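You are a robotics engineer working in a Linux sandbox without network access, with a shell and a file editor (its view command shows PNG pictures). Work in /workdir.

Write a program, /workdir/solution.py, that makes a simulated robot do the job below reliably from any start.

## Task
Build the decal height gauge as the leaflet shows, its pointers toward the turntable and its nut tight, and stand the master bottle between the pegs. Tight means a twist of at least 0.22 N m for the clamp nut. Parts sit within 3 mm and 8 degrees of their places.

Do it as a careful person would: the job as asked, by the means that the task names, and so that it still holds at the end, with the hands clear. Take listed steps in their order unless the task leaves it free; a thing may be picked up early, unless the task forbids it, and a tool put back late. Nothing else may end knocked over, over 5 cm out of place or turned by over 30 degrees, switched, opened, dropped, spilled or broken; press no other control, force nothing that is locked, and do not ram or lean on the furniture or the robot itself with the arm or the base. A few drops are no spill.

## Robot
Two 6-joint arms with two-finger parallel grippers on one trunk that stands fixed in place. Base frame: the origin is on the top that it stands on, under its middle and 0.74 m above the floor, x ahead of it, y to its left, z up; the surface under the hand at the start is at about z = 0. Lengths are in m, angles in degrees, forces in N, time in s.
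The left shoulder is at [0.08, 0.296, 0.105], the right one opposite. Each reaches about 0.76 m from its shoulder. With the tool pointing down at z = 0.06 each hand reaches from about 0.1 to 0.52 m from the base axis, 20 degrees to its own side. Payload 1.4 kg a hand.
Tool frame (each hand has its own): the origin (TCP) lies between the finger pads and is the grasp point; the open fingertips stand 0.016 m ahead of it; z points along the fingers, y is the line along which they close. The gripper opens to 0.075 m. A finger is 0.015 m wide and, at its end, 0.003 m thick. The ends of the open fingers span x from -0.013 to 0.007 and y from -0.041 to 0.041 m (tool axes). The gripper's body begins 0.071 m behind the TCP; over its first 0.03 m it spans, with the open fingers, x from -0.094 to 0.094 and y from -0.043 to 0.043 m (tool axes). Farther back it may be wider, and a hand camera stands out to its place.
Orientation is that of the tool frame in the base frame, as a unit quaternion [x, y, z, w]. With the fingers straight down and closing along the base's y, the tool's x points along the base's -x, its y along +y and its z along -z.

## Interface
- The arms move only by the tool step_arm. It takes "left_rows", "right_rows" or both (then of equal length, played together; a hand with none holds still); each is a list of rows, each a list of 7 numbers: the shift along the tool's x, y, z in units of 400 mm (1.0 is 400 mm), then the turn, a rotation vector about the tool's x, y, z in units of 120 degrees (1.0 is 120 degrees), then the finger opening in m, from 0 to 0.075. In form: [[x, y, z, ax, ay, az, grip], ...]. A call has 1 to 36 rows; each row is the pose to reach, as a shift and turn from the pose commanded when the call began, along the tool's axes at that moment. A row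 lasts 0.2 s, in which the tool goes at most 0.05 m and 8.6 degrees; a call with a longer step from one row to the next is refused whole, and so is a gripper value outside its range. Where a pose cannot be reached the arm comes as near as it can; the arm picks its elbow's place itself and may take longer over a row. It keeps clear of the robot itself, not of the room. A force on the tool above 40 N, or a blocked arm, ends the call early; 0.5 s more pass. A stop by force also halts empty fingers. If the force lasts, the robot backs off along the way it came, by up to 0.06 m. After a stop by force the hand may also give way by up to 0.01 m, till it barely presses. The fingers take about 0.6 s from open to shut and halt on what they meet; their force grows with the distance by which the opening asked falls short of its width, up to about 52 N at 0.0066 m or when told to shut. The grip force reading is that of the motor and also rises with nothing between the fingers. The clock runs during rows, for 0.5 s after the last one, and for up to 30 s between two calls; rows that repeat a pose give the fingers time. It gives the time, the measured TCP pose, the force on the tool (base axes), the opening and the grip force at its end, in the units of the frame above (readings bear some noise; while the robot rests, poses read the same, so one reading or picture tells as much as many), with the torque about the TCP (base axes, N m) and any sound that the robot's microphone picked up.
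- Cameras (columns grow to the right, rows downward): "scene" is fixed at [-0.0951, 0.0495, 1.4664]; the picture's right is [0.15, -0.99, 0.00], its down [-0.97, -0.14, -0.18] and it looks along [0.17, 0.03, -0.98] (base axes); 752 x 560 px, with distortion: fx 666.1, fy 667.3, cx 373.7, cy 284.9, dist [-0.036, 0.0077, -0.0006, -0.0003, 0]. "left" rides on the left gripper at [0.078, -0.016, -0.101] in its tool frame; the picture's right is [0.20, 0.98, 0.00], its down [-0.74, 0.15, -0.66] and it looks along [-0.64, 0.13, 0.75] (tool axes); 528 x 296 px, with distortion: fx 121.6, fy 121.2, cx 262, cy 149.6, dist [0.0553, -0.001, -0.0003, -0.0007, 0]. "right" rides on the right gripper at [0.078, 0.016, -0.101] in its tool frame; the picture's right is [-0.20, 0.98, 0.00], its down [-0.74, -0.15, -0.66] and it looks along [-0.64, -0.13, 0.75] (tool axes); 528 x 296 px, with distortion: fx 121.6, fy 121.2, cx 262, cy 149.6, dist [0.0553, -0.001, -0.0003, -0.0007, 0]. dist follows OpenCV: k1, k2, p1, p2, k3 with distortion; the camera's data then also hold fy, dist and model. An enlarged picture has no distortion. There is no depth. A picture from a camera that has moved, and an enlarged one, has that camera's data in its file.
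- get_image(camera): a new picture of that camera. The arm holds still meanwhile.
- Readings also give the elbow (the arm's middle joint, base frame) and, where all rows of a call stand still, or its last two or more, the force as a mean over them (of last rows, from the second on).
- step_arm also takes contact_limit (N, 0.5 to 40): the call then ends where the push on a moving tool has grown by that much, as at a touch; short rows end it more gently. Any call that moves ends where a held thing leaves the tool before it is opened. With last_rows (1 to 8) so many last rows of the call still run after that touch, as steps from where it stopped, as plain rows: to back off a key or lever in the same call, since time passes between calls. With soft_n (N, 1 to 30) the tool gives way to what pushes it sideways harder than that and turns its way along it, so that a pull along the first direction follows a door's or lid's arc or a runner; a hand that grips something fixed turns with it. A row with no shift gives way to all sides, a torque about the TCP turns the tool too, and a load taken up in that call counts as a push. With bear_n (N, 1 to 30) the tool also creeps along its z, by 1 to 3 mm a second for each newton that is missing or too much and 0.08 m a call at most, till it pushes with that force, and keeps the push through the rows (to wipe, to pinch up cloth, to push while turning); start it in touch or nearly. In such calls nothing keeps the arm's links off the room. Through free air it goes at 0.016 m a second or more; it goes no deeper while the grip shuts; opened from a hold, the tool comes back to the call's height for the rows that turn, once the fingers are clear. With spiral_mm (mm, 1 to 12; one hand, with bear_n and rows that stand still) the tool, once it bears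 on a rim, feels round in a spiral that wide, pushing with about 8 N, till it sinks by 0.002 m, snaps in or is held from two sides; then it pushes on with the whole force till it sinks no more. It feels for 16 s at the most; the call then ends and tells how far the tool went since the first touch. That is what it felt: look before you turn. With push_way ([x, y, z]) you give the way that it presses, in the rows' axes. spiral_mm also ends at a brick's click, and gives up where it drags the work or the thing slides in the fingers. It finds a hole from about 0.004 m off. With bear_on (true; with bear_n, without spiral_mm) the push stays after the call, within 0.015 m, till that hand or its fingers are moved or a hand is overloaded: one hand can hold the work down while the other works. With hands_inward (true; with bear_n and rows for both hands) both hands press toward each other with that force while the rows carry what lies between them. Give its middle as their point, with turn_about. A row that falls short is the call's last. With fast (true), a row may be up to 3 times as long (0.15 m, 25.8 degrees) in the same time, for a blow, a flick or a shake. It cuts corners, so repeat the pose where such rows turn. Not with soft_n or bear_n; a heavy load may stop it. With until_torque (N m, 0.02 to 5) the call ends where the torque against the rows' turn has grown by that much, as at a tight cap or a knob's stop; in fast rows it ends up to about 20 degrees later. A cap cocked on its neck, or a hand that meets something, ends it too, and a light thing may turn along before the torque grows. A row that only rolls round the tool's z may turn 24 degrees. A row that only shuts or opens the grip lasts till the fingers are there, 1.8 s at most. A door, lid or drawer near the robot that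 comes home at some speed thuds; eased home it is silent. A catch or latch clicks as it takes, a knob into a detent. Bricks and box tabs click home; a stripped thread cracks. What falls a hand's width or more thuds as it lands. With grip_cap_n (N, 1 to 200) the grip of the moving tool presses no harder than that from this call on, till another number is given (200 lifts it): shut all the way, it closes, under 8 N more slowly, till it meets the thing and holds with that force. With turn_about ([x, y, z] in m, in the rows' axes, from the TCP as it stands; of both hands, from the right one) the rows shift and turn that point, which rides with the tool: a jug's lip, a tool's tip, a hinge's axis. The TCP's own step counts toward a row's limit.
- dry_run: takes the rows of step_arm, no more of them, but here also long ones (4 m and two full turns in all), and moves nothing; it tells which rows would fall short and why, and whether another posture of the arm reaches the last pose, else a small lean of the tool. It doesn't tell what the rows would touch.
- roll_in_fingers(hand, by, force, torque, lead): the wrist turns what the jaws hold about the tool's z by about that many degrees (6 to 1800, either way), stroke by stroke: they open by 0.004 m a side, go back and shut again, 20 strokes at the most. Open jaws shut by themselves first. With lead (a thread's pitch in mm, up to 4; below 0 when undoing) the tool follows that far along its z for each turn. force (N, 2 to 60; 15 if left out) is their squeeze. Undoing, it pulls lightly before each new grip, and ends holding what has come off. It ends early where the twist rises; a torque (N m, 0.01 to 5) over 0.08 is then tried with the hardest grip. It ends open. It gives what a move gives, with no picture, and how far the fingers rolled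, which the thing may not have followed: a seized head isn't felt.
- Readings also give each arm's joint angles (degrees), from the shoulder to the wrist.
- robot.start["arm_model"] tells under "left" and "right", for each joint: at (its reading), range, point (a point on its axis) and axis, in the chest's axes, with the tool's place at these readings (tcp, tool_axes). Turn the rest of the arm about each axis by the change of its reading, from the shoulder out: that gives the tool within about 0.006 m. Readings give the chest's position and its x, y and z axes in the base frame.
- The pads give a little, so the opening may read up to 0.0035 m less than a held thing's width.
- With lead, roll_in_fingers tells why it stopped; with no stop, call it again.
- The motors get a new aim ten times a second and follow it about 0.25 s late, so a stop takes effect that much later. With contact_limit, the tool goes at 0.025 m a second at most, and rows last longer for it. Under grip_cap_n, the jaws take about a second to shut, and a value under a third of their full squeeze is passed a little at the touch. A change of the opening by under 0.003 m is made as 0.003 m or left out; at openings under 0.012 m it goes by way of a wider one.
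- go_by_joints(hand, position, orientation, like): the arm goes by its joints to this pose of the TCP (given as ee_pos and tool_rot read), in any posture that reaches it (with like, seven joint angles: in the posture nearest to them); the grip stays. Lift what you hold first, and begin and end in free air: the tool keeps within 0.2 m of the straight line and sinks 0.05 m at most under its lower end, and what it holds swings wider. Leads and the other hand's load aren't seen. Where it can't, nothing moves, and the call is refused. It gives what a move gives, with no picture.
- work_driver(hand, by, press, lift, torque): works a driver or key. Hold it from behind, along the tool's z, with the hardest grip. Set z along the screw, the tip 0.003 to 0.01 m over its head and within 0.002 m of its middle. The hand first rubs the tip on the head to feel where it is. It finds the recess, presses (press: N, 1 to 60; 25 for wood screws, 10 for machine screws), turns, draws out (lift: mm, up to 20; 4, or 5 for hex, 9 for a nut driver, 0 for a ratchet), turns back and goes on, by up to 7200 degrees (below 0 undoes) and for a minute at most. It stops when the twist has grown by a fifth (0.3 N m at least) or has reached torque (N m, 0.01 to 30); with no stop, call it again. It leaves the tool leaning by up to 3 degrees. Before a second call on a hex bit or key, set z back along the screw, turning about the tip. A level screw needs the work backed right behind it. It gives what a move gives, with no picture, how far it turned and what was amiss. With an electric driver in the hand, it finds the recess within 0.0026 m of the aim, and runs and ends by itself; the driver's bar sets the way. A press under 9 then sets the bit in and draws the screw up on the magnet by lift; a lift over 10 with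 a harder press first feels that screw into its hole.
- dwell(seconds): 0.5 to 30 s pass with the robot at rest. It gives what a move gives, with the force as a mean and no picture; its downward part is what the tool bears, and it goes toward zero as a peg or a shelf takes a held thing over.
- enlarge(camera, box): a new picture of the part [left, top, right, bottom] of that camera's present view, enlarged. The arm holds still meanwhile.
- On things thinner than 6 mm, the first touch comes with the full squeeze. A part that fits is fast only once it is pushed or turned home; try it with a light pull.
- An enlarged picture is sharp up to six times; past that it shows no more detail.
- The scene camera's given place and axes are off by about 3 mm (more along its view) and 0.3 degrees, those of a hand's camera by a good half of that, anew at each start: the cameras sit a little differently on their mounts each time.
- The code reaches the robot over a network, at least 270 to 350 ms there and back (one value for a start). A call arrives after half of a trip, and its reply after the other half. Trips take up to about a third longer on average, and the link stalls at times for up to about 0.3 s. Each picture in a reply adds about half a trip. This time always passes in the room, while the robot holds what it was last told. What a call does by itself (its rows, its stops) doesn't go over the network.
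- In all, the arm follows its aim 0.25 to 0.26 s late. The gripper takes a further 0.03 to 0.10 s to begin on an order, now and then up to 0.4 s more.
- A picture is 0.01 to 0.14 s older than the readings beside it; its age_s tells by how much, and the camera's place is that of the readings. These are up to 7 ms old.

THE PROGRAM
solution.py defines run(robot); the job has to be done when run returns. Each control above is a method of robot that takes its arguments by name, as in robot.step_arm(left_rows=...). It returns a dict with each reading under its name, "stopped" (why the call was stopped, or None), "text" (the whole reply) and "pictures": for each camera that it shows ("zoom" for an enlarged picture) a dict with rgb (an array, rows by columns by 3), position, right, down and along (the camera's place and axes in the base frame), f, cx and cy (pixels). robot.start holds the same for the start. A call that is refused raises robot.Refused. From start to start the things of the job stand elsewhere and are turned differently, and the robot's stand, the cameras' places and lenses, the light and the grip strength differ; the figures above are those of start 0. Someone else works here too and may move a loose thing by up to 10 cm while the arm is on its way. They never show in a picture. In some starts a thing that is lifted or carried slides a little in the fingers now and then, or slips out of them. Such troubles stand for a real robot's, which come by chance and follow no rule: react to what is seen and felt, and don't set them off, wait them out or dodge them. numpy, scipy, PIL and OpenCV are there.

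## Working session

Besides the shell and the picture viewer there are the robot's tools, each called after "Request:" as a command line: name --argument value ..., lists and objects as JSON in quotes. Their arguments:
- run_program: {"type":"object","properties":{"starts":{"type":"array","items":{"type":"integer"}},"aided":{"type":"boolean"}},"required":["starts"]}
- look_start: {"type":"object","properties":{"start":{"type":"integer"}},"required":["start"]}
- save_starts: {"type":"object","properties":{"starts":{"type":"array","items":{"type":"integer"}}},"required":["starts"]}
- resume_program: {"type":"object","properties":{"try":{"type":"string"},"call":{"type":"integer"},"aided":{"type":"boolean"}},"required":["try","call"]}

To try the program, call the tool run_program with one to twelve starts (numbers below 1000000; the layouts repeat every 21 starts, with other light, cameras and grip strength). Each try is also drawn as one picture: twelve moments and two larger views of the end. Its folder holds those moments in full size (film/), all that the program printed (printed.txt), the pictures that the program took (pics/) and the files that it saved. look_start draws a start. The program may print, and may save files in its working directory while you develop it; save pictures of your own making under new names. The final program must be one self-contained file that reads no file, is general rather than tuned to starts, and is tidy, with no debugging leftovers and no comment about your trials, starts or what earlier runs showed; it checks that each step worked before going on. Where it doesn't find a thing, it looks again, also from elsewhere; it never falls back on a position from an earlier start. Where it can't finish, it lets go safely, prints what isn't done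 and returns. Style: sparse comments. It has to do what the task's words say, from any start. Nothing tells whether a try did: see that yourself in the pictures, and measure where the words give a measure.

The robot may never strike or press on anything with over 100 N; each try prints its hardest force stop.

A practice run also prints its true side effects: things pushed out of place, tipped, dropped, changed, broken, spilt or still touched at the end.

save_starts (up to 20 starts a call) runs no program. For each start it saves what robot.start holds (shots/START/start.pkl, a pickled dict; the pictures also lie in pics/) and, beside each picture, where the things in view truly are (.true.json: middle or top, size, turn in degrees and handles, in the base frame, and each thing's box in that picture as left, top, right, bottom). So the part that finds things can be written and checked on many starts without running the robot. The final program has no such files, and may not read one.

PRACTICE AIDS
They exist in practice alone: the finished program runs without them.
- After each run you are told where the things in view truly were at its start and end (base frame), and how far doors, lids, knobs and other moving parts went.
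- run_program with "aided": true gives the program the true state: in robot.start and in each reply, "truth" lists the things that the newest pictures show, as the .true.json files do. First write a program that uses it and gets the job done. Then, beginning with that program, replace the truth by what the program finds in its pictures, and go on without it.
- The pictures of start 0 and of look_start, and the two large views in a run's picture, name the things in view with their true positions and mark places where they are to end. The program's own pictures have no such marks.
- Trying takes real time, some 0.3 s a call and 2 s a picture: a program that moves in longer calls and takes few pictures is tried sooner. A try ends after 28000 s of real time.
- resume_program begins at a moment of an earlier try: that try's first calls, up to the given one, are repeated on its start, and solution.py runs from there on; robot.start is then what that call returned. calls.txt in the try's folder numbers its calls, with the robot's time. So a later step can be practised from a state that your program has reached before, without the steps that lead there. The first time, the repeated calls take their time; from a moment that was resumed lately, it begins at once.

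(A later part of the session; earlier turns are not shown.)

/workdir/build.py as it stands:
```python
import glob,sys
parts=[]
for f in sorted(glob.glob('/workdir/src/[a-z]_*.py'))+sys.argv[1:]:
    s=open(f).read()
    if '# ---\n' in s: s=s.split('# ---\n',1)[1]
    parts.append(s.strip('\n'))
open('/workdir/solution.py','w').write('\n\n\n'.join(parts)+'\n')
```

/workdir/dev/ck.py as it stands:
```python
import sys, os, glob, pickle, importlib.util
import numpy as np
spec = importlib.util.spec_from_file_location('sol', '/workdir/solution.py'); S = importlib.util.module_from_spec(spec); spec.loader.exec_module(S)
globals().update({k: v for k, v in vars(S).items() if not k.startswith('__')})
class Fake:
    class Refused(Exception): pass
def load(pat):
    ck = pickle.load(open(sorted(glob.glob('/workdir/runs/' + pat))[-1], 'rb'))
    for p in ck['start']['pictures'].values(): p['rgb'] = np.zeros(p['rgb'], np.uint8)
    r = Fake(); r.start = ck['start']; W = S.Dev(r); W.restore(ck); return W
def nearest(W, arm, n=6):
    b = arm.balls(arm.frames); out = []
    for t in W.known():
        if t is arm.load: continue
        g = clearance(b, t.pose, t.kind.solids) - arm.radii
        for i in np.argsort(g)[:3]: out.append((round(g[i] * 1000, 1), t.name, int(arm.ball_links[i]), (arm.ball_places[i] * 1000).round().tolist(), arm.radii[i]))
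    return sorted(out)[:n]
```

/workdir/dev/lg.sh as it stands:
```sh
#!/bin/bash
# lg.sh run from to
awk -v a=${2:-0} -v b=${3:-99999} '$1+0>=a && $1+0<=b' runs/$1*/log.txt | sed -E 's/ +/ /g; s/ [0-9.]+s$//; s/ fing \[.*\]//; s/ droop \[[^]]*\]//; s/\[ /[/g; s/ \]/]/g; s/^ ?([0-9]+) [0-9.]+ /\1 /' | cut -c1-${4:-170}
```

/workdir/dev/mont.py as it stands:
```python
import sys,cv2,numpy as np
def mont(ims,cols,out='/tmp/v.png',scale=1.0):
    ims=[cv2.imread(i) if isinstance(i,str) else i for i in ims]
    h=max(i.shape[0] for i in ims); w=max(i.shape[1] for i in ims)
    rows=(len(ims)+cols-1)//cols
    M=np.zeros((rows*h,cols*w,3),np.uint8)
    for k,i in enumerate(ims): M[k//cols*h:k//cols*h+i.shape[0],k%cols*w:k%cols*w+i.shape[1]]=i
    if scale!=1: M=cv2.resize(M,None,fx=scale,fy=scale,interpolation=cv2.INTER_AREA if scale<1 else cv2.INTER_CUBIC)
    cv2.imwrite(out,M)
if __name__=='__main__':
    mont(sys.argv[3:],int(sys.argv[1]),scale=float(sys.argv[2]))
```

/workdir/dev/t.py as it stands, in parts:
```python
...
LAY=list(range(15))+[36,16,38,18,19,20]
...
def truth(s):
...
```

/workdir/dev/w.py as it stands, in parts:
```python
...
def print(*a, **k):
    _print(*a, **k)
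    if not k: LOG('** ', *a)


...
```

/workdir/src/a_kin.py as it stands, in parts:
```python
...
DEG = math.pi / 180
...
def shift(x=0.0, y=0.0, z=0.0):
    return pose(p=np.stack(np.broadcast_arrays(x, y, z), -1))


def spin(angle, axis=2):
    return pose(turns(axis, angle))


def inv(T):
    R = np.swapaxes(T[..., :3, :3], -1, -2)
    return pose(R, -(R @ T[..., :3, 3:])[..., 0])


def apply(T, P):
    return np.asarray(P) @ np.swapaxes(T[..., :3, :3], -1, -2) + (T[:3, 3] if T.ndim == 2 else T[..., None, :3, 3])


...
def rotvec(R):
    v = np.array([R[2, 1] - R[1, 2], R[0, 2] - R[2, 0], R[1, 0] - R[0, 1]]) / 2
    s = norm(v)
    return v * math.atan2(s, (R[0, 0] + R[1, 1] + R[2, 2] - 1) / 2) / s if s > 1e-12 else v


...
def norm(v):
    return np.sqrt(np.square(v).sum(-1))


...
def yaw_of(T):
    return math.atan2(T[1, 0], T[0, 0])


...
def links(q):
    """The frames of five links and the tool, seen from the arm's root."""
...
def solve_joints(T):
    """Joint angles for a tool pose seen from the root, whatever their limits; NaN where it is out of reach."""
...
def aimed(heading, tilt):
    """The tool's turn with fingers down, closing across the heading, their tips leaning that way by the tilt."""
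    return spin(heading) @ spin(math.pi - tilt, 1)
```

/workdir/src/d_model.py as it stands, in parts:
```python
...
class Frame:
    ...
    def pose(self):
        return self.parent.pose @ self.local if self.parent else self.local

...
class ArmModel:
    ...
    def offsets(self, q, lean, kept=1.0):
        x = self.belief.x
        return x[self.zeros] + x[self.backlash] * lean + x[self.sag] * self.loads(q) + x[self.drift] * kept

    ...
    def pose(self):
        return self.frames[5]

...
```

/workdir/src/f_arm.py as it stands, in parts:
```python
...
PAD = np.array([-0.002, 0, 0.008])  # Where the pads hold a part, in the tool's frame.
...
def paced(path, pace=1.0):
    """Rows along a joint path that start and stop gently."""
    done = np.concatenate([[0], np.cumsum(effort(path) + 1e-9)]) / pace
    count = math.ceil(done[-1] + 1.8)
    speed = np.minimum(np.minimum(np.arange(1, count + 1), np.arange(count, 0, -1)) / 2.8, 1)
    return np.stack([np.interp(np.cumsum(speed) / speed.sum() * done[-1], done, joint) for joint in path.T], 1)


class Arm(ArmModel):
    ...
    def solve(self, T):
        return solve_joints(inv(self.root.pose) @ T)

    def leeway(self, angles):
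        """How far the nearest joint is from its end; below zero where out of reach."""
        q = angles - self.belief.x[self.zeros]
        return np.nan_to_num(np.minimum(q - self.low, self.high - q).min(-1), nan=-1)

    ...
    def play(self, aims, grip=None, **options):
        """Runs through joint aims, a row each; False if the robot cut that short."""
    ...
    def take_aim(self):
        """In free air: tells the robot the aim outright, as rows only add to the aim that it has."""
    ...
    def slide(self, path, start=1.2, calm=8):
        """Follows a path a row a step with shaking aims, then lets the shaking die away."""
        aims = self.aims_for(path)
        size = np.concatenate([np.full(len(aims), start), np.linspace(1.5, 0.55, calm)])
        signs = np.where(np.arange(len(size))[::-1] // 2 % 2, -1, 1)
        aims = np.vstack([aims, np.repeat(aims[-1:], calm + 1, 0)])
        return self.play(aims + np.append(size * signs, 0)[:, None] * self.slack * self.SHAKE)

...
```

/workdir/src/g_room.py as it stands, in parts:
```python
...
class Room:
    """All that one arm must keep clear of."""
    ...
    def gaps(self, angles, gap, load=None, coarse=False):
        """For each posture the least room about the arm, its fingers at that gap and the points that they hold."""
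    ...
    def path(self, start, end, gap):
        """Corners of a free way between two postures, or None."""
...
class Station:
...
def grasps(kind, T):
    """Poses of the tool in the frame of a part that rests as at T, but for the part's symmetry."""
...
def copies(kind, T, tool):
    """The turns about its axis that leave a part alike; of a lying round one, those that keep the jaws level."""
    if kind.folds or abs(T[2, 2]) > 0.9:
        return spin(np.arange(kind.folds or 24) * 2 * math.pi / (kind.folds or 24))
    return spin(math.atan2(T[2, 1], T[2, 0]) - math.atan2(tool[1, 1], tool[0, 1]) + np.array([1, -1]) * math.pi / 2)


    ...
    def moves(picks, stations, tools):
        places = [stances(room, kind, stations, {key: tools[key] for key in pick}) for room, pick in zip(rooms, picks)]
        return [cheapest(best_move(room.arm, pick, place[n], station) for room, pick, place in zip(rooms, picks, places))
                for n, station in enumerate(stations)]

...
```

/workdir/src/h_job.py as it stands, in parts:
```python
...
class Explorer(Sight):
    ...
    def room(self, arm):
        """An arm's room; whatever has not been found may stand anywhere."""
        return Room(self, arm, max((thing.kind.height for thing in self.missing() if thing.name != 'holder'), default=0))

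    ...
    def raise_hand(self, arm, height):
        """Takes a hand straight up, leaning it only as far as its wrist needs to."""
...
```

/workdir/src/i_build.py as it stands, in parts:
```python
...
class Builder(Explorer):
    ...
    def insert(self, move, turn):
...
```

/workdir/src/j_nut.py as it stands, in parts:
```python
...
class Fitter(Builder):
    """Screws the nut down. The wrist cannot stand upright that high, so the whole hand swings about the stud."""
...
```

```bash
cd /workdir; dev/lg.sh 025_start0 155 232 170; echo ....; dev/lg.sh 025_start0 392 445 170
```

```text
155 held gap 12.6 off [-0.6 -0. 0.4] [0. -0. 0.]
156 glide err [-0.2 0.2 0.6] 0.2 pay 0.2 F [-0.5, -0.5, -0.6]
157 travel left [-13. -11.7 32.7 61.5 -0.9 0.1]
158 see left z1.8 plate 0.82/0.9; cross 0.77/0.8 e=[-1.2 -5.3 -0.1]y-0.5t0; peg 3 0.70/0.7 e=[-1.9 -4.8 0.7]t1
159 glide err [-1. -0.2 -0.6] 0.2 pay 0.2 F [0.3, -0.4, -0.6]
160 see left z6.0 plate 0.69/0.1; cross 0.57/0.5 e=[-1.2 -5.2 -0.2]y-0.4t0; peg 3 0.63/0.7 e=[-2. -4.5 1.6]t1
161 glide err [0.7 0.2 0.4] 0.1 pay 0.2 F [-0.5, -0.3, -0.5]
162 see left z6.0 plate 0.71/0.1; cross 0.61/0.5 e=[-1.2 -5.2 -0.2]y-0.4t0; peg 3 0.62/0.7 e=[-2.3 -4.2 1.5]t0
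163 sink to 5.0: from [0.4 0.5 15.6] [-0.1 -0.1 -0.1] got [0.6 -0. 5.5] [-0. -0. -0.2] True F [1.2, 0.3, -0.9]
164 sink to -1.5: from [0.6 -0. 5.5] [-0. -0. -0.2] got [-0. 0.2 0.1] [0. -0. -0.2] True F [-0.4, 0.4, 1.7]
166 see left z5.2 plate 0.65/0.1; cross 0.40/0.5; peg 3 0.89/0.9 e=[-2. -4.2 0.8]t0
168 see left z5.7 plate 0.69/0.1; peg 3 0.90/0.9 e=[-2.3 -4.2 1.2]t0
168 == peg 4
169 see scene z3.1 plate 0.73/0.5
170 see scene z2.9 plate 0.92/0.2
170 pick left grip 0 tilt 0 cost 0.3 short 0 
171 travel left [20.3 21.4 3.9 65.4 -1.3 -54.1]
172 see left z2.0 peg 4 0.81/1.0 e=[-0.7 -4.6 -0.]t0
173 see left z5.7 peg 4 0.81/1.0 e=[-0.7 -4.6 0.]t0
174 glide err [0.7 0.3 0.8] 0.1 pay 0.0 F [0.9, -0.4, -0.4]
175 see left z6.0 peg 4 0.82/1.0 e=[-0.7 -4.5 -0.]t0
176 glide err [-0.5 0. 1.2] 0.2 pay 0.0 F [-0.1, -0.3, -0.2]
177 held gap 12.4 off [-0.1 0. 1.3] [0. -0.1 -0.]
178 glide err [0.2 0.6 -0.2] 0.0 pay 0.2 F [0.8, 0.0, 0.2]
179 travel left [-27.7 2. 20.2 68.7 -0.2 -0.]
180 see left z1.9 plate 0.73/0.9; cross 0.70/0.8 e=[-1.1 -4.4 -0.2]y-0.5t0; peg 4 0.60/0.8 e=[-1.9 -4.4 1.2]t1
181 glide err [-0. -0.3 -0.4] 0.1 pay 0.2 F [-0.8, 0.5, -0.9]
182 see left z6.0 plate 0.87/0.1; cross 0.58/0.5 e=[-1. -4.4 -0.2]y-0.5t0; peg 4 0.69/0.8 e=[-1.6 -4.3 0.7]t1
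183 glide err [-0.8 -0.6 0.] 0.3 pay 0.2 F [-0.1, 0.5, -0.6]
184 see left z6.0 plate 0.83/0.1; cross 0.58/0.5 e=[-1. -4.4 -0.2]y-0.5t0; peg 4 0.76/0.8 e=[-2.3 -4.6 3.]t1
185 glide err [0.5 -0.5 -0.2] 0.2 pay 0.2 F [-0.3, 0.0, -1.2]
186 see left z6.0 plate 0.81/0.1; cross 0.65/0.4 e=[-1. -4.4 -0.2]y-0.5t0; peg 4 0.75/0.8 e=[-2.7 -4.5 3.7]t3
187 glide err [-0.5 0.4 -0.2] 0.1 pay 0.2 F [-0.6, -0.2, -1.3]
188 see left z6.0 plate 0.84/0.1; cross 0.61/0.4 e=[-1. -4.4 -0.2]y-0.5t0; peg 4 0.78/0.8 e=[-3.3 -4.6 4.2]t4
189 sink to 5.0: from [-0.5 -0.3 14.7] [0. 0. 0.1] got [-0. -0.4 5.2] [-0.1 0.1 0.1] True F [-0.3, 0.2, 0.1]
194 sink to -1.5: from [-0. -0.4 5.2] [-0.1 0.1 0.1] got [1. 0.3 1.9] [0.3 -0. -0.2] False F [-0.4, 0.0, 0.8]
196 see left z1.7 plate 0.70/0.9; cross 0.68/0.7 e=[-1. -4.4 -0.2]y-0.4t0; peg 4 0.60/0.8 e=[-3.1 -4.1 4.2]t3
197 glide err [0.2 -0. 0.3] 0.1 pay 0.2 F [-0.7, 0.2, -1.3]
198 see left z6.0 plate 0.77/0.1; cross 0.56/0.4 e=[-0.9 -4.4 -0.2]y-0.3t0; peg 4 0.81/0.8 e=[-3.6 -4.2 4.7]t3
199 sink to 5.0: from [-0.2 0.2 15.1] [0.1 0.1 -0.1] got [0.4 -0.3 5.4] [-0. -0. 0.1] True F [-0.1, 0.0, -0.4]
204 sink to -1.5: from [0.4 -0.3 5.4] [-0. -0. 0.1] got [1. 0.1 1.8] [0.1 -0.2 -0.1] False F [-0.6, -0.3, 1.7]
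206 see left z1.7 plate 0.73/0.9; cross 0.73/0.7 e=[-1.9 -4.4 -0.1]y-0.6t0; peg 4 0.59/0.8 e=[-3. -4.6 4.3]t3
207 glide err [-0.4 -0.4 0.2] 0.0 pay 0.2 F [1.1, 0.9, -0.5]
208 see left z6.0 plate 0.79/0.1; cross 0.55/0.4 e=[-1.8 -4.4 -0.1]y-0.3t0; peg 4 0.81/0.8 e=[-3.7 -4.7 4.6]t3
209 sink to 5.0: from [0.1 -0.7 14.9] [0. 0.1 -0.2] got [0.1 -0.4 5.3] [-0. 0. -0.1] True F [-1.4, 0.6, -0.4]
212 sink to -1.5: from [0.1 -0.4 5.3] [-0. 0. -0.1] got [1.2 0.3 1.8] [0.2 -0.3 -0.] True F [0.6, 0.1, 2.0]
214 see left z5.1 plate 0.74/0.1; peg 4 0.85/0.9 e=[-1.6 -4.8 0.6]t0
216 see left z5.8 plate 0.80/0.1; peg 4 0.89/0.9 e=[-2.1 -4.4 1.4]t0
216 == column
217 see scene z2.9 plate 0.87/0.3
218 see scene z2.9 plate 0.91/0.1
218 pick left grip 0 tilt 47 cost 1.7 short 0 
219 travel left [-34.2 11.5 -15.4 56.5 26.5 -30.2]
220 see left z1.6 column 0.72/0.5 e=[0.5 -6.4 -0.5]y-9.2t0
221 see left z2.6 column 0.67/0.4 e=[0.5 -6.4 -0.5]y-9.0t0
222 glide err [0.2 1.4 -1.1] 0.3 pay 0.0 F [0.5, -0.2, 0.5]
223 see left z3.2 column 0.79/0.4 e=[1. -5. 0.2]y-4.2t0
224 glide err [1.5 -0.9 -0.2] 0.1 pay 0.0 F [0.7, -0.4, 0.4]
225 glide err [-0.3 0.5 -0.4] 0.1 pay 0.0 F [-1.0, 0.4, -1.7]
226 held gap 11.6 off [-0.3 0. 0.] [0. 0. 0.]
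227 glide err [-0.5 -0.9 -4.8] 1.1 pay 2.0 F [-0.5, -0.5, -3.3]
228 travel left [-51.4 -12.9 4.8 64.9 32.6 -41.2]
229 see left z1.3 plate 0.87/0.1; column 0.76/0.8 e=[-1.6 -6.1 0.7]y0.1t1
230 see left z2.0 plate 0.91/0.1; column 0.71/0.7 e=[-1.9 -6.2 0.8]y0.1t1
231 glide err [-0.5 0.9 -0.5] 0.3 pay 2.3 F [0.0, 0.6, -4.3]
232 see left z1.3 plate 0.87/0.2; column 0.77/0.8 e=[-1.5 -4.6 1.3]y0.8t0
....
392 held gap 28.8 off [-0.1 0. 0.2] [0. -0.1 0.]
393 glide err [0.2 0.1 0.7] 0.1 pay 0.2 F [-1.3, -1.2, 0.1]
394 travel right [51.1 20.4 -31.5 63.1 27.3 -29.4]
395 see right z1.7 plate 0.90/0.1; column 0.69/0.3 e=[1.4 -1.8 0.]y0.0t0; orange pointer 0.66/0.8 e=[1.8 -2.7 2.8]y-0.5t1
396 glide err [-0.5 -0.5 -0.1] 0.2 pay 0.2 F [-1.3, -0.3, -0.3]
397 see right z3.3 column 0.58/0.2 e=[1.4 -1.9 0.]y0.1t0; orange pointer 0.75/0.8 e=[1.3 -3.9 1.5]y-0.2t1
398 glide err [-0.3 -0.2 0.1] 0.1 pay 0.2 F [1.0, 1.3, 1.3]
399 see right z3.3 column 0.57/0.2 e=[1.4 -1.9 0.]y0.1t0; orange pointer 0.77/0.8 e=[1.7 -4.3 1.5]y0.1t1
400 sink to 62.0: from [-0.4 -0.2 72.4] [0.1 0. 0.] got [0.2 -0.4 62.8] [0.1 -0.1 -0.2] True F [-0.9, -1.5, -2.0]
401 sink to 35.0: from [0.2 -0.4 62.8] [0.1 -0.1 -0.2] got [-0.8 -0.9 33.6] [-0.2 0. -0.1] True F [-0.8, -2.4, -3.3]
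406 sink to -1.5: from [-0.8 -0.9 33.6] [-0.2 0. -0.1] got [1.2 1.3 2.] [0.4 -0.4 -0.1] False F [0.3, -0.1, 1.0]
408 see right z1.7 plate 0.90/0.1; column 0.53/0.3 e=[1.4 -1.9 0.]y-0.1t0; orange pointer 0.69/0.8 e=[1.1 -4.4 2.3]y-0.0t1
409 glide err [1.3 -0.1 0.3] 0.2 pay 0.2 F [0.5, 1.1, -0.4]
410 see right z3.3 column 0.46/0.2 e=[1.4 -1.9 0.]y0.3t0; orange pointer 0.75/0.8 e=[1. -4.3 1.9]y-0.2t1
411 sink to 62.0: from [0.6 -0. 71.8] [-0.1 -0.1 -0.5] got [-0.5 0.5 61.3] [-0.1 0. -0.1] True F [0.2, 0.3, -0.4]
412 sink to 35.0: from [-0.5 0.5 61.3] [-0.1 0. -0.1] got [-0.1 0.1 35.] [-0.2 -0.2 -0.2] True F [0.0, -0.4, 0.0]
417 sink to -1.5: from [-0.1 0.1 35.] [-0.2 -0.2 -0.2] got [0.7 1. 2.2] [0.4 -0.6 -0.2] False F [-0.5, 0.8, -0.2]
419 see right z1.7 plate 0.88/0.1; column 0.51/0.3 e=[1.4 -1.9 0.]y-0.3t0; orange pointer 0.65/0.8 e=[1.9 -4.2 2.5]y0.1t2
420 glide err [-0. 0.9 -0.7] 0.2 pay 0.2 F [1.1, -0.2, 0.2]
421 see right z3.3 column 0.47/0.2 e=[1.5 -1.9 0.]y0.2t0; orange pointer 0.79/0.8 e=[1.5 -4.1 2.]y-0.2t1
422 sink to 62.0: from [-0.8 0.5 70.9] [0. -0.1 -0.4] got [-0.7 -0.2 60.9] [-0.4 0. -0.1] True F [1.0, 1.4, 1.9]
423 sink to 35.0: from [-0.7 -0.2 60.9] [-0.4 0. -0.1] got [-0.4 -0.9 34.2] [-0.3 -0.1 -0.1] True F [-2.0, -1.7, -2.6]
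428 sink to -1.5: from [-0.4 -0.9 34.2] [-0.3 -0.1 -0.1] got [0.4 0.8 2.2] [0.5 -0.4 -0.1] False F [0.1, -0.4, -0.5]
429 ** the orange pointer does not go home
431 travel right [64.4 -13. 55.1 0.4 -2.3 1.9]
432 see right z1.7 plate 0.72/0.7; orange pointer 0.61/0.8 e=[1.7 -1.7 1.1]y-0.2t2
433 glide err [1.2 -0.8 0.3] 0.2 pay 0.2 F [-0.1, 0.5, -0.8]
434 see right z3.3 plate 0.70/0.7; orange pointer 0.77/0.8 e=[1.9 -1.2 0.4]y-0.1t1
435 glide err [-0.7 0.8 -0.2] 0.1 pay 0.2 F [-0.4, 0.7, -0.9]
436 see right z3.3 plate 0.70/0.6; orange pointer 0.78/0.8 e=[1.5 -2.1 0.4]y0.0t1
437 sink to -1.5: from [-0.9 0.6 4.4] [0.2 0.1 0.] got [0.3 1.5 0.7] [0.3 -0.1 0.1] True F [0.3, -0.1, 0.3]
439 see right z3.0 plate 0.68/0.7; orange pointer 0.74/0.9 e=[2.2 -0.7 -0.]y-0.3t0
441 see scene z3.1 plate 0.78/0.8; orange spacer 0.38/0.8
442 see scene z2.9 plate 0.92/0.3; orange spacer 0.35/0.7
443 travel right [0.9 14.1 -0.5 32.6 -1.5 -1.]
443 pick left grip 0 tilt 42 cost 2.0 short 0 
444 travel left [-69.1 -7.4 45.7 18.1 22.9 -32.1]
445 see left z1.8 plate 0.74/0.3; orange pointer 0.89/1.0 e=[1.5 -1.7 0.2]y0.2t0
```

```bash
cd /workdir; cat > dev/mv.py <<'E'
import sys,pickle,glob,numpy as np
np.set_printoptions(precision=1,suppress=True,linewidth=200)
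def items(f):
    with open(f,'rb') as h:
        while True:
            try: yield pickle.load(h)
            except EOFError: return
if __name__=='__main__':
    for m in items(glob.glob('/workdir/runs/'+sys.argv[1])[0]+'/moves.pkl'):
        if int(sys.argv[2])<=m['n']<=int(sys.argv[3]):
            print(m['n'],m['hand'][0],len(m['aims']),'aim',np.degrees(m['aims'][-1]),'q-aim',np.degrees(m['q']-m['aims'][-1]),m['ok'],m['F'],round(m['pay'],1))
E
python dev/mv.py 025_start7 566 630; sed -n '574,597p' runs/025_start7/calls.txt | cut -c1-150; grep ' 597 \| 599 \| 600 \| 584 ' runs/025_start7/log.txt
```

```text
566 r 18 aim [-10.1 -18.2  13.7  76.9  48.1 -65.6] q-aim [ 0.2 -0.3  0.8 -1.4 -1.3  2.3] True [-1.3, 2.8, -2.7] 0.0
568 r 18 aim [ 38.6 -16.1  12.   80.  -49.   70.9] q-aim [ -8.7 -17.2  13.4 -23.9  20.5 -44.5] False [1.0, 2.5, 0.3] 0.0
569 r 2 aim [ 30.8 -32.4  24.7  57.2 -31.5  31.1] q-aim [-0.6 -0.9  0.8 -0.9  2.1 -3.2] True [-0.2, -1.7, 0.6] 0.0
570 r 2 aim [ 32.6 -30.5  23.3  59.6 -35.2  36.4] q-aim [-0.5 -1.6  1.3 -1.5  2.2 -3.9] True [-0.6, -2.8, -0.3] 0.0
571 r 2 aim [ 34.2 -28.4  21.7  62.5 -38.5  41.9] q-aim [-0.7 -1.3  1.  -1.6  2.4 -4.2] True [-0.6, -3.6, -0.6] 0.0
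572 r 2 aim [ 30.7 -32.8  25.4  56.6 -31.1  30.7] q-aim [ 0.2 -0.1 -0.4  1.  -0.5  0.6] True [-0.4, 2.7, 1.9] 0.0
573 r 2 aim [ 30.7 -32.8  25.4  56.6 -31.1  30.7] q-aim [ 0.  -0.4 -0.2  0.2  0.3 -0.6] True [1.1, 2.0, 2.8] 0.0
574 r 5 aim [ 15.  -38.8  29.3  49.5  -1.5   1.4] q-aim [-0.6 -0.  -0.5  0.7 -0.7  0.8] True [0.6, 1.0, 1.4] 0.0
575 r 5 aim [ 14.  -35.5  19.9  55.8  -0.    0.3] q-aim [-0.1 -0.7  1.5 -1.6  0.5 -0.2] True [-1.4, 0.8, -3.3] 0.0
577 r 10 aim [ -0.1  19.8 -41.1  45.5  -0.4  -0.3] q-aim [ 1.  -0.1 -0.6  1.6  0.8  0.2] True [-5.4, 0.9, -5.0] 0.0
579 l 10 aim [-35.3   3.9   1.   25.4   2.7  -0.9] q-aim [ 0.2 -1.1 -0.6  1.1 -0.4  0.4] True [1.6, 0.7, 2.7] 0.0
582 l 20 aim [-35.4   3.1   9.5  17.4   2.6  -1.1] q-aim [-0.   0.   0.4 -0.2 -0.1 -0. ] True [-1.3, 1.8, -2.2] 0.0
584 l 14 aim [-35.3   3.2  10.4  16.6   2.7  -1.1] q-aim [-0.2 -0.  -0.1  0.2  0.2 -0.1] True [0.3, 0.3, 0.3] 0.0
585 l 16 aim [-35.3   3.2  10.4  16.6   2.7  -1.1] q-aim [-0.1  0.1  0.2  0.2  0.2 -0.1] True [1.1, 0.5, 1.0] 0.0
586 l 2 aim [-35.3   3.2  10.4  16.6   2.7  -1.1] q-aim [-0.1  0.1  0.2  0.2  0.1 -0. ] True [0.6, -0.5, -0.4] 0.0
587 l 25 aim [-35.3   2.4  -0.5  21.2   3.   -1. ] q-aim [ 0.   0.1  0.1 -0.3  0.   0.2] False [1.2, -0.6, 0.0] 3.9
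588 l 2 aim [-35.3   2.5  -0.4  21.    3.   -0.8] q-aim [-0. -0.  0.  0. -0. -0.] True [0.9, 0.6, 0.9] 0.0
589 l 5 aim [-35.3   3.9   0.9  25.3   2.6  -1. ] q-aim [-0.  -1.2 -0.2 -1.5  0.2  0.1] True [-0.8, 1.5, 0.0] 0.0
592 l 13 aim [ 0.8 14.7 -1.3 29.8 -2.1  2.8] q-aim [-0.5 -1.1 -0.7  1.2  0.6 -0.5] True [0.2, -0.5, 0.9] 0.0
594 r 12 aim [ 37.8  15.4 -11.9  29.7   6.   -3.2] q-aim [ 0.3  0.5 -1.   2.3  0.   1.2] True [4.1, 3.7, 3.2] 0.0
597 r 20 aim [38.  14.5 -3.  21.6  6.  -3. ] q-aim [ 0.8 -1.2 -0.5 -1.2 -0.1  0.3] True [2.1, 0.4, 3.1] 0.0
599 r 16 aim [38.  14.  -0.7 20.6  5.7 -3.1] q-aim [ 0.7 -1.4  0.4 -0.2 -0.4  0.4] True [0.3, 0.0, -0.4] 0.0
600 r 16 aim [38.  14.  -0.7 20.6  5.7 -3.1] q-aim [ 0.6 -0.8  0.3  0.4 -0.2  0.5] True [0.9, 0.6, -0.4] 0.0
601 r 12 aim [37.9 14.2 -0.8 20.5  5.8 -3.2] q-aim [ 0.8 -0.9  0.4  0.7 -0.3  0.6] True [0.8, 0.2, -0.1] 0.0
602 r 2 aim [37.9 14.2 -0.8 20.5  5.8 -3.2] q-aim [ 0.7 -0.9  0.5  0.6 -0.5  0.6] True [2.5, 0.2, 0.2] 0.0
603 r 25 aim [ 38.2  13.  -11.6  25.8   5.9  -3. ] q-aim [0.6 0.9 1.8 5.7 0.2 0.7] True [-3.0, -1.2, -6.6] 3.9
604 r 8 aim [ 42.3 -29.1  15.9  40.3 -10.8   7.7] q-aim [ 0.4  1.  -1.   6.2  1.6 -0.1] True [1.5, 1.2, -2.5] 5.3
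607 r 19 aim [ 37.1 -32.   20.4  40.1  -5.7   5.5] q-aim [ 0.5  0.9 -0.   6.9  1.   0.4] True [-0.3, 0.3, -5.3] 5.3
610 r 16 aim [ 37.  -32.3  20.3  39.3  -6.    5.4] q-aim [ 0.7  1.  -0.   7.   0.6  0.6] True [0.4, -0.2, -4.0] 6.0
613 r 16 aim [ 36.9 -32.4  20.8  39.1  -6.2   5.6] q-aim [0.5 0.7 0.3 6.9 0.9 0.5] True [0.9, -1.4, -5.3] 5.9
616 r 16 aim [ 36.9 -32.4  21.2  39.1  -6.3   5.6] q-aim [0.3 0.6 0.3 6.9 1.1 0.4] True [0.5, -1.0, -5.8] 5.8
619 r 16 aim [ 37.  -32.4  21.5  39.1  -6.6   5.6] q-aim [ 0.4  0.8 -0.1  6.9  1.2  0.4] True [-0.2, -0.2, -3.7] 5.8
622 r 16 aim [ 37.1 -32.4  21.8  38.9  -6.7   5.6] q-aim [0.4 0.8 0.  6.9 0.9 0.5] True [0.6, -0.9, -6.2] 5.8
623 r 13 aim [ 37.1 -33.3  24.7  36.9  -6.7   5.6] q-aim [0.4 0.4 0.3 7.  1.  0.5] True [-0.4, -0.7, -4.7] 5.8
624 r 13 aim [ 37.2 -34.1  27.8  34.7  -6.8   5.6] q-aim [0.7 0.7 0.1 6.9 0.6 0.4] True [1.6, -0.4, -5.3] 5.8
625 r 2 aim [ 37.2 -34.1  27.8  34.7  -6.8   5.6] q-aim [ 0.7 -0.2 -0.4  3.3  0.6  0.4] True [0.1, -1.2, -2.2] 5.8
627 r 7 aim [ 37.3 -29.7  19.   48.3  -6.6   5.3] q-aim [ 0.3 -1.   0.2  0.5  0.5  0.3] True [-1.9, 0.2, -3.5] 0.0
629 r 12 aim [ -0.9  -1.  -19.8  17.3  -1.1  -0.5] q-aim [ 0.7 -0.9  0.3  2.8 -0.3  0.8] True [-2.6, 1.3, -3.1] 0.0
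574 1318.4 s step_arm
575 1320.2 s step_arm
576 1320.6 s enlarge
577 1324.1 s step_arm
578 1325.1 s go_by_joints
579 1328.1 s step_arm
580 1328.4 s enlarge
581 1329.0 s enlarge
582 1334.1 s step_arm
583 1334.4 s enlarge
584 1338.3 s step_arm
585 1342.4 s step_arm
586 1343.9 s step_arm
587 1347.6 s step_arm
588 1349.3 s step_arm
589 1351.1 s step_arm
590 1351.5 s enlarge
591 1352.1 s enlarge
592 1356.2 s step_arm
593 1357.2 s go_by_joints
594 1360.5 s step_arm
595 1360.8 s enlarge
596 1361.4 s enlarge
597 1366.5 s step_arm
 584 1338.3    glide err [-0.1  0.4  3.2] 0.4 pay 0.0 droop [-0.1  0.2  0.2 -0.1 -0.1 -0. ] F [0.3, 0.3, 0.3]
 597 1366.5    glide err [-3.   8.3 19.2] 3.2 pay 0.0 droop [ 0.3 -0.3 -0.  -0.1 -0.1  0.2] F [2.1, 0.4, 3.1]
 599 1371.2    glide err [-4.9  1.3  5.5] 0.7 pay 0.0 droop [ 0.3 -0.3 -0.  -0.1 -0.1  0.2] F [0.3, 0.0, -0.4]
 600 1375.2    glide err [-4.6  0.7  0.5] 0.3 pay 0.0 droop [ 0.4 -0.5  0.1  0.1 -0.1  0.3] F [0.9, 0.6, -0.4]
```

```bash
cd /workdir; cat > /tmp/a.py <<'E'
import sys; sys.path.insert(0,'/workdir/dev')
from ck import *
W=load('025_start3/ck_*end*')
t=W.things['cross']; print(t.pose[:3,3], yaw_of(t.pose)/DEG)
arm=W.arms[0]; room=Room(W,arm,alone=True)
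for key,base in grasps(t.kind,t.pose).items():
    for k,tool in enumerate(copies(t.kind,t.pose,base)@base):
        T=t.pose@tool; a=arm.solve(np.array([T,shift(z=0.03)@T]))
        if arm.leeway(a).min()>0:
            g=room.gaps(a,t.kind.width+0.01); arm.q=a[0]-arm.offsets(a[0],0)
            print(round(key[1]/DEG),k,a[0]/DEG,g*1000,nearest(W,arm,2))
for th in (35,42,47,51,57,66,75):
    rs=np.arange(0.5,0.8,0.001)
    T=shift(rs,0,0.006-0.105)@aimed(0,th*DEG)@shift(*-PAD)
    a=solve_joints(T); ok=~np.isnan(a).any(1); print(th,rs[ok].max(),a[ok][-1]/DEG, apply(T[0],(0.087,-0.019,-0.112))[2]+0.105)
E
python /tmp/a.py; cd dev; cat t.py | head -60; python - <<'E'
from t import *
for s in LAY:
    tr=truth(s); out=[]
    for n,T in tr.items():
        d=[norm(T[:2,3]-[0.06,0.3*k]) for k in (1,-1)]
        if min(d)>0.6 or min(d)<0.2 or norm(T[:2,3])<0.15: out.append(f'{n} {min(d):.3f}'+(f'(post {norm(T[:2,3]):.2f})' if norm(T[:2,3])<0.15 else ''))
    print(s,', '.join(out))
E
```

```text
[ 0.6  0.1 -0. ] 39.73166751505223
import sys,pickle,glob,json,time,types
sys.path.insert(0,'/workdir/src'); sys.path.insert(0,'/workdir/dev')
from mont import mont
import importlib
_last=sorted(glob.glob('/workdir/src/[a-z]_*.py'))[-1].split('/')[-1][:-3]
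globals().update({k:v for k,v in vars(importlib.import_module(_last)).items() if not k.startswith('__')})
np.set_printoptions(precision=2,suppress=True,linewidth=190)
LAY=list(range(15))+[36,16,38,18,19,20]
def load(s): return pickle.load(open(f'/workdir/runs/{"009" if s<=10 else "010"}_start{s}/log.pkl','rb'))
def start(s): return pickle.load(open(f'/workdir/shots/{s}/start.pkl','rb'))
KN={'bronze bush':'bush','thrust bearing':'bearing','turntable cross':'cross','centring peg':'peg','square column':'column','thick washer':'washer'}
def truth(s):
    out=[]
    for f in sorted(glob.glob(f'/workdir/shots/{s}/pics/*.true.json')):
        for t in json.load(open(f))['things']:
            if not any(t['name']==u['name'] and np.allclose(t['centre'],u['centre'],atol=0.003) for u in out): out.append(t)
    res={}; n=0
    for t in out:
        k=KN.get(t['name'],t['name']); yaw=t['yaw']*DEG; p=np.array([*t['centre'][:2],t['foot_top_z'][0]]); T=None
        if 'pointer' in k: yaw+=np.pi; p[:2]-=0.0245*np.array([np.cos(yaw),np.sin(yaw)])
        if k=='cross': yaw+=np.pi/4
        if k not in KINDS: continue
        T=pose(turns(2,yaw),p)
        if t['tilt']>30: T=shift(*p[:2],0)@spin(yaw)@KINDS[k].rests[1]
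        if k=='peg': n+=1; k=f'peg {n}'
        res[k]=T
    return res
def plate_of(s):
    P={0:(0.297,0.178,90),5:(0.37,-0.005,180),8:(0.195,0.23,90),18:(0.188,-0.124,135)}
    for k in (1,9,13,14,36,38): P[k]=(0.295,0.23,90)
    for k in (7,11,12,16,19): P[k]=(0.295,-0.17,90)
    for k in (2,3,4,6,10,20): P[k]=(0.371,0.1656,45)
    x,y,a=P[s]; return pose(turns(2,a*DEG),(x,y,0))
def overlay(W,view,s=1,balls=False,names=False):
    im=cv2.resize(np.ascontiguousarray(view.rgb[...,::-1]),None,fx=s,fy=s,interpolation=cv2.INTER_CUBIC); eye=inv(view.camera.pose)
    items=[(t.kind.shape,t.pose,t) for t in W.known()]
    for a in W.arms: items+=[(sh,T,sh) for sh,T in a.finger_poses() if a.camera is view.camera]
    for sh,T,t in items:
        o=Outline(view,sh,eye@T,W.screens(view,t))
        for p in view.pixels(apply(eye@T,o.P)): cv2.circle(im,tuple(np.round(((p+0.5)*s-0.5)*16).astype(int).tolist()),8,(0,255,255),-1,cv2.LINE_AA,4)
        if names and len(o.P) and hasattr(t,'name'): cv2.putText(im,t.name,tuple((view.pixels(apply(eye@T,sh.middle))*s+[8,0]).astype(int).tolist()),0,0.4,(255,255,255),1,cv2.LINE_AA)
    if balls:
        sc=W.screens(view)
        for c,r in zip(sc.centres,sc.radii):
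            if c[2]>0.1: cv2.circle(im,tuple((view.pixels(c)*s).astype(int).tolist()),int(r/c[2]*view.f*s),(255,0,255),1,cv2.LINE_AA)
    return im
def views_of(W,l):
    for a in W.arms: a.take_reading(l[0]['r'])
    cams={'scene':W.scene,'left':W.arms[0].camera,'right':W.arms[1].camera}
    return [mk(e['r']['pictures']['zoom'],cams[e['cam']]) for e in l[2:]]
def mk(p,cam): return View(cam,p['rgb'],p['f'],(p['cx'],p['cy']))
0 bush 0.306(post 0.13), yellow spacer 0.182, orange spacer 0.143
1 cross 0.180
2 cross 0.724, peg 1 0.639, peg 2 0.604, green spacer 0.188, green pointer 0.186(post 0.13), orange spacer 0.241(post 0.10), purple pointer 0.264(post 0.11)
3 cross 0.602, peg 1 0.639, peg 2 0.604, green pointer 0.198(post 0.11), orange spacer 0.176, purple spacer 0.198, purple pointer 0.295(post 0.15)
4 bush 0.630, peg 1 0.650, peg 2 0.604, yellow spacer 0.185, green pointer 0.209(post 0.11)
5 bearing 0.173(post 0.14), cross 0.182, peg 1 0.229(post 0.08), peg 2 0.221(post 0.09), peg 3 0.222(post 0.12), yellow pointer 0.619, green pointer 0.687, purple pointer 0.673
6 bearing 0.731, cross 0.693, peg 1 0.639, peg 2 0.604, green pointer 0.223(post 0.12), orange spacer 0.163(post 0.14), purple spacer 0.173(post 0.14), washer 0.196
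7 bush 0.148, bearing 0.299(post 0.13), yellow spacer 0.169
8 column 0.164, orange pointer 0.236(post 0.13)
9 green spacer 0.127, washer 0.149
10 bush 0.642, bearing 0.664, peg 1 0.715, peg 2 0.604, yellow spacer 0.174, green pointer 0.169, orange spacer 0.238(post 0.10), purple spacer 0.209(post 0.10), purple pointer 0.293(post 0.13)
11 bush 0.241(post 0.07), cross 0.198, column 0.096
12 column 0.147, yellow spacer 0.179, purple spacer 0.141
13 bush 0.160
14 yellow spacer 0.198(post 0.14), purple spacer 0.109
36 green spacer 0.123
16 column 0.190, orange spacer 0.143
38 column 0.179, orange spacer 0.250(post 0.14), purple spacer 0.188
18 bush 0.226(post 0.08), peg 1 0.126, peg 2 0.139, peg 3 0.164(post 0.14), peg 4 0.197(post 0.13), yellow spacer 0.169, purple spacer 0.123
19 yellow pointer 0.143, green pointer 0.194
20 bearing 0.633, peg 1 0.665, peg 2 0.604, yellow pointer 0.259(post 0.13), green spacer 0.229(post 0.09), green pointer 0.180, purple spacer 0.159(post 0.15)Traceback (most recent call last):
  File "/tmp/a.py", line 4, in <module>
    t=W.things['cross']; print(t.pose[:3,3], yaw_of(t.pose)/DEG)
                         ~~~~~^^^^^^^^^^^^^^^^^^^^^^^^^^^^^^^^^^
  File "/workdir/solution.py", line 2056, in print
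    if not k: LOG('** ', *a)
              ~~~^^^^^^^^^^^
  File "/workdir/solution.py", line 2050, in LOG
    with open('log.txt', 'a') as f: print(f'{SPY.n:4d} {SPY.t:6.1f}', *a, file=f)
                                             ^^^
NameError: name 'SPY' is not defined. Did you mean: 'Spy'?
```

```bash
cd /workdir; sed -i "s/if not k.startswith('__')})/if not k.startswith('__') and k != 'print'})/" dev/ck.py; python /tmp/a.py; rm -f log.txt
```

```text
[ 0.6  0.1 -0. ] 39.73166751505223
35 3 [-20.2  55.5 -37.5  38.9   8.7 -12.4] [-6.  -6.1] [(np.float64(-2.7), 'bottle', 5, [87.0, -19.0, -112.0], np.float64(0.0165)), (np.float64(9.7), 'bottle', 5, [75.0, -17.0, -113.0], np.float64(0.008))]
42 3 [-20.7  48.4 -21.2  22.8  10.5 -11.7] [-6.2 -6.4] [(np.float64(-2.6), 'bottle', 5, [87.0, -19.0, -112.0], np.float64(0.0165)), (np.float64(8.6), 'bottle', 5, [75.0, -17.0, -113.0], np.float64(0.008))]
47 3 [-21.2  44.9 -12.2  12.3  11.8 -11. ] [-1.7 -6.3] [(np.float64(1.9), 'bottle', 5, [87.0, -19.0, -112.0], np.float64(0.0165)), (np.float64(9.3), 'bottle', 5, [75.0, -17.0, -113.0], np.float64(0.008))]
51 3 [-21.5  42.9  -6.    4.1  12.8 -10.4] [-4.4 -6.3] [(np.float64(2.0), 'bottle', 5, [87.0, -19.0, -112.0], np.float64(0.0165)), (np.float64(4.7), 'bottle', 4, [-12.0, 0.0, 0.0], np.float64(0.033))]
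57 3 [-22.   40.9   2.1  -8.   14.2  -9.3] [-15.6  -6.7] [(np.float64(0.4), 'bottle', 4, [-12.0, 0.0, 0.0], np.float64(0.033)), (np.float64(2.1), 'bottle', 5, [87.0, -19.0, -112.0], np.float64(0.0165))]
66 3 [-22.7  40.3  11.8 -26.2  16.1  -7.2] [-39.3 -10.1] [(np.float64(-12.5), 'bottle', 3, [74.0, 0.0, 62.0], np.float64(0.045)), (np.float64(-2.6), 'bottle', 3, [38.0, 0.0, 40.0], np.float64(0.04))]
78 3 [-23.4  43.7  20.2 -50.5  18.   -3.8] [-69.9 -39.9] [(np.float64(-17.3), 'bottle', 3, [74.0, 0.0, 62.0], np.float64(0.045)), (np.float64(-1.8), 'green spacer', 5, [-1.0, 34.0, -71.0], np.float64(0.014))]
90 3 [-23.9  51.5  23.1 -73.7  18.9   0.1] [-98.3 -68.3] [(np.float64(-13.4), 'bush', 3, [0.0, 0.0, 0.0], np.float64(0.046)), (np.float64(-13.1), 'bearing', 3, [0.0, 0.0, 0.0], np.float64(0.046))]
35 0.6280000000000001 [  0.   75.2 -75.5  55.3   0.   -0. ] 0.05324994247943587
42 0.6580000000000001 [  0.   74.8 -71.2  44.4   0.   -0. ] 0.03562475509134891
47 0.6790000000000002 [  0.   77.2 -73.1  38.9   0.   -0. ] 0.022749323763393642
51 0.6940000000000002 [  0.   76.7 -69.6  31.9   0.   -0. ] 0.012352456356310063
57 0.7160000000000002 [  0.   79.3 -70.6  24.3   0.   -0. ] -0.003284996345339547
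66 0.7440000000000002 [  0.   83.3 -71.7  12.4   0.   -0. ] -0.026497148561095488
75 0.7650000000000002 [  0.   87.9 -73.2   0.4   0.   -0. ] -0.04890911312742459
```

```bash
cd /workdir; cat > dev/x1.py <<'E'
import pickle, re
np.set_printoptions(precision=2, suppress=True, linewidth=200)
def run(robot):
    W = Fitter(robot); out = []
    for a in W.arms: W.raise_hand(a, 0.33)
    arm = W.arms[1]
    def rows_of(qs):
        return [[*(T[:3, 3] / 0.4).tolist(), *(rotvec(T[:3, :3]) / (120 * DEG)).tolist(), 0.04] for T in inv(links(arm.aim)[5]) @ links(np.array(qs))[:, 5]]
    dice = np.random.default_rng(0)
    for k in range(420):
        j1 = dice.choice([-60, -20, 0, 30, 50, 65, 80, 95, 110]) * DEG; tilt = dice.choice([-43, -24, -12, 0, 10, 20, 28, 35, 47, 57, 78]) * DEG
        z = dice.choice([0.01, 0.01, 0.03, 0.06, 0.1, 0.16]); head = dice.choice([0, 0, 0, 30, -30, 60, -60, 90, -90]) * DEG
        r = np.arange(0.36, 0.05, -0.01)
        T = spin(j1) @ shift(r, 0, z - 0.105) @ aimed(head, tilt) @ shift(*-PAD)
        q = solve_joints(T); ok = arm.leeway(q) > DEG
        if ok.sum() < 4: continue
        i = np.flatnonzero(ok); i = np.split(i, np.flatnonzero(np.diff(i) > 1) + 1)[0]; q = q[i]
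        qs = list(np.linspace(arm.aim, q[0], 6)[1:-1]) + list(q)
        try: t = robot.dry_run(right_rows=rows_of(qs))['text']
        except robot.Refused as e: t = 'REF ' + str(e)
        out.append(dict(j1=j1, tilt=tilt, z=z, head=head, qs=np.array(qs), r=r[i], text=t))
    pickle.dump(out, open('probe.pkl', 'wb'))
    arm = W.arms[0]
    for k, q in enumerate(np.array([(0, 19.8, -41, 45.5, 0, 0), (10, -10, -10, 70, 10, 20), (0, 14.7, -20, 29.8, -2, 3), (0, -20, -10, 80, 0, 0), (10, 19.8, -41, 45.5, 0, 0), (0, -10, -30, 40, 0, 0)]) * DEG):
        arm.play(paced(np.linspace(arm.aim, q, 20)))
        if k % 2: arm.aim = arm.q.copy()
        q0 = arm.q - arm.aim; arm.take_aim(); txt = arm.reply['text']; q1 = arm.q - arm.aim
        arm.slide(np.array([arm.aim + arm.droop + arm.offsets(arm.aim, 0)]), calm=14); q2 = arm.q - arm.aim
        arm.play(paced(np.linspace(arm.aim, np.array([5, 0, -5, 60, 0, 0]) * DEG, 20)))
        arm.slide(np.array([arm.aim + arm.droop + arm.offsets(arm.aim, 0)]), calm=14)
        print(q0 / DEG, q1 / DEG, q2 / DEG, (arm.q - arm.aim) / DEG)
    print(txt)
E
python build.py dev/x1.py
```

```text
(no output)
```

Request:
run_program --starts '[13]' --aided true

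```text
start 13: the program ran to its end; ended at 218 s after 400 calls; force stops 0; side effects: none; picture: runs/026_start13/film.png
truly, at the start (base frame, m): bronze bush middle [0.209, 0.357, 0.011], turned -165.0 degrees; thrust bearing middle [0.248, 0.425, 0.006], turned -18.0 degrees; turntable cross middle [0.181, 0.619, 0.007], turned 122.0 degrees; centring peg middle [0.38, 0.603, 0.017], turned -90.0 degrees; centring peg middle [0.38, 0.558, 0.017], turned -90.0 degrees; centring peg middle [0.38, 0.513, 0.017], turned -90.0 degrees; centring peg middle [0.352, 0.404, 0.014], turned -121.0 degrees; square column middle [0.176, 0.098, 0.103], turned -170.0 degrees; yellow spacer middle [0.322, -0.174, 0.008], turned 46.0 degrees; yellow pointer middle [0.285, -0.016, 0.006], turned -170.0 degrees; green spacer middle [0.49, 0.102, 0.014], turned -57.0 degrees; green pointer middle [0.267, -0.121, 0.006], turned -172.0 degrees; orange spacer middle [0.425, -0.143, 0.023], turned 39.0 degrees; orange pointer middle [0.323, 0.062, 0.006], turned -121.0 degrees; purple spacer middle [0.475, 0.054, 0.01], turned -85.0 degrees; purple pointer middle [0.325, -0.069, 0.006], turned -180.0 degrees
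truly, at the end (base frame, m): bronze bush middle [0.209, 0.357, 0.011], turned -165.0 degrees; thrust bearing middle [0.248, 0.425, 0.006], turned -18.0 degrees; turntable cross middle [0.181, 0.619, 0.007], turned 122.0 degrees; centring peg middle [0.38, 0.603, 0.017], turned -90.0 degrees; centring peg middle [0.38, 0.558, 0.017], turned -90.0 degrees; centring peg middle [0.38, 0.513, 0.017], turned -90.0 degrees; centring peg middle [0.352, 0.404, 0.014], turned -121.0 degrees; square column middle [0.176, 0.098, 0.103], turned -170.0 degrees; yellow spacer middle [0.322, -0.174, 0.008], turned 46.0 degrees; yellow pointer middle [0.285, -0.016, 0.006], turned -170.0 degrees; green spacer middle [0.49, 0.102, 0.014], turned -57.0 degrees; green pointer middle [0.267, -0.121, 0.006], turned -172.0 degrees; orange spacer middle [0.425, -0.143, 0.023], turned 39.0 degrees; orange pointer middle [0.323, 0.062, 0.006], turned -121.0 degrees; purple spacer middle [0.475, 0.054, 0.01], turned -85.0 degrees; purple pointer middle [0.325, -0.069, 0.006], turned -180.0 degrees
[ 0.2  -0.96  0.69  1.36 -0.18  0.91] [ 0.19 -0.94  0.65  1.3  -0.2   0.6 ] [ 0.19  0.32  0.18  0.19  0.03 -0.02] [ 0.1   0.05  0.08 -0.03 -0.09  0.07]
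[0. 0. 0. 0. 0. 0.] [-0.08 -0.02  0.04  0.28  0.1   0.51] [-0.    0.25 -0.06  0.26 -0.14  0.03] [ 0.18  0.01  0.22 -0.03 -0.14  0.09]
[ 0.59 -1.1   1.03  1.48  0.3  -0.49] [ 0.48 -0.91  0.78  1.32  0.3  -0.42] [ 0.01  0.45  0.    0.41  0.12 -0.09] [-0.06  0.05  0.23 -0.1   0.09 -0.09]
[0. 0. 0. 0. 0. 0.] [-0.12  0.01  0.07  0.16  0.06 -0.09] [-0.08  0.05  0.19 -0.01  0.05  0.1 ] [-0.18  0.06  0.05  0.03  0.2  -0.08]
[-0.2  -1.1   0.92  1.12 -0.11 -0.42] [-0.17 -0.94  0.58  1.12 -0.13 -0.38] [ 0.01  0.08  0.39 -0.11 -0.11 -0.01] [0.13 0.26 0.2  0.01 0.04 0.  ]
[0. 0. 0. 0. 0. 0.] [ 0.03 -0.02  0.09 -0.19 -0.04  0.01] [ 0.02 -0.01  0.4   0.   -0.07  0.  ] [-0.04  0.03  0.08  0.01 -0.08  0.01]
time_s: 206.6
left_ee_pos: [0.4287, 0.3, 0.5131]
left_tool_rot: [-0.002, 0.721, -0.006, 0.693]
left_force: [-0.4, -0.1, 2.9]
left_ft_torque: [0.01, -0.01, -0.01]
left_finger_gap: 0.0751
left_gripper_force: 0.0
left_joint angles: [-0.3, -9.4, 0.0, 60.4, 41.1, 89.5, 0.6]
left_elbow: [0.0371, 0.3, 0.366]
right_ee_pos: [0.4003, -0.2949, 0.3298]
right_tool_rot: [0.0, 0.946, 0.009, 0.325]
right_force: [0.4, 0.6, 0.5]
right_ft_torque: [0.01, -0.03, 0.01]
right_finger_gap: 0.0751
right_gripper_force: 0.0
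right_joint angles: [0.4, 6.4, 0.0, 52.2, 83.5, 89.2, 0.7]
right_elbow: [0.109, -0.2999, 0.3668]
chest position: [-0.0001, -0.0002, 0.1049]
chest axes: [[1.0, 0.0, 0.0], [0.0, 1.0, 0.0], [0.0, 0.0, 1.0]]
```

```bash
cd /workdir; cat > dev/probe.py <<'E'
from t import *
import re,collections
P=pickle.load(open('/workdir/runs/026_start13/probe.pkl','rb'))
print(len(P)); print(P[0]['text'][:700])
why=collections.Counter()
for p in P:
    m=re.findall(r'row (\d+): ([^;)]*)',p['text']); p['first']=(int(m[0][0]),m[0][1]) if m else None
    why[m[0][1] if m else p['text'][:50]]+=1
print(why)
E
cd dev; python probe.py
```

```text
366
right hand would fall short: row 5, 6, 7, 8, 9, 10, 11, 12, 13, 14, 15, 16, 17, 18, 19, 20, 21, 22, 23, 24, 25, 26, 27, 28, 29, 30, 31, 32, 33, 34 (row 5: the arm would meet the robot's body; short by 0.039 m and 6.0 degrees; no clear posture reaches the last pose from here)
Counter({"the arm would meet the robot's body": 300, 'every row is in reach': 66})
```

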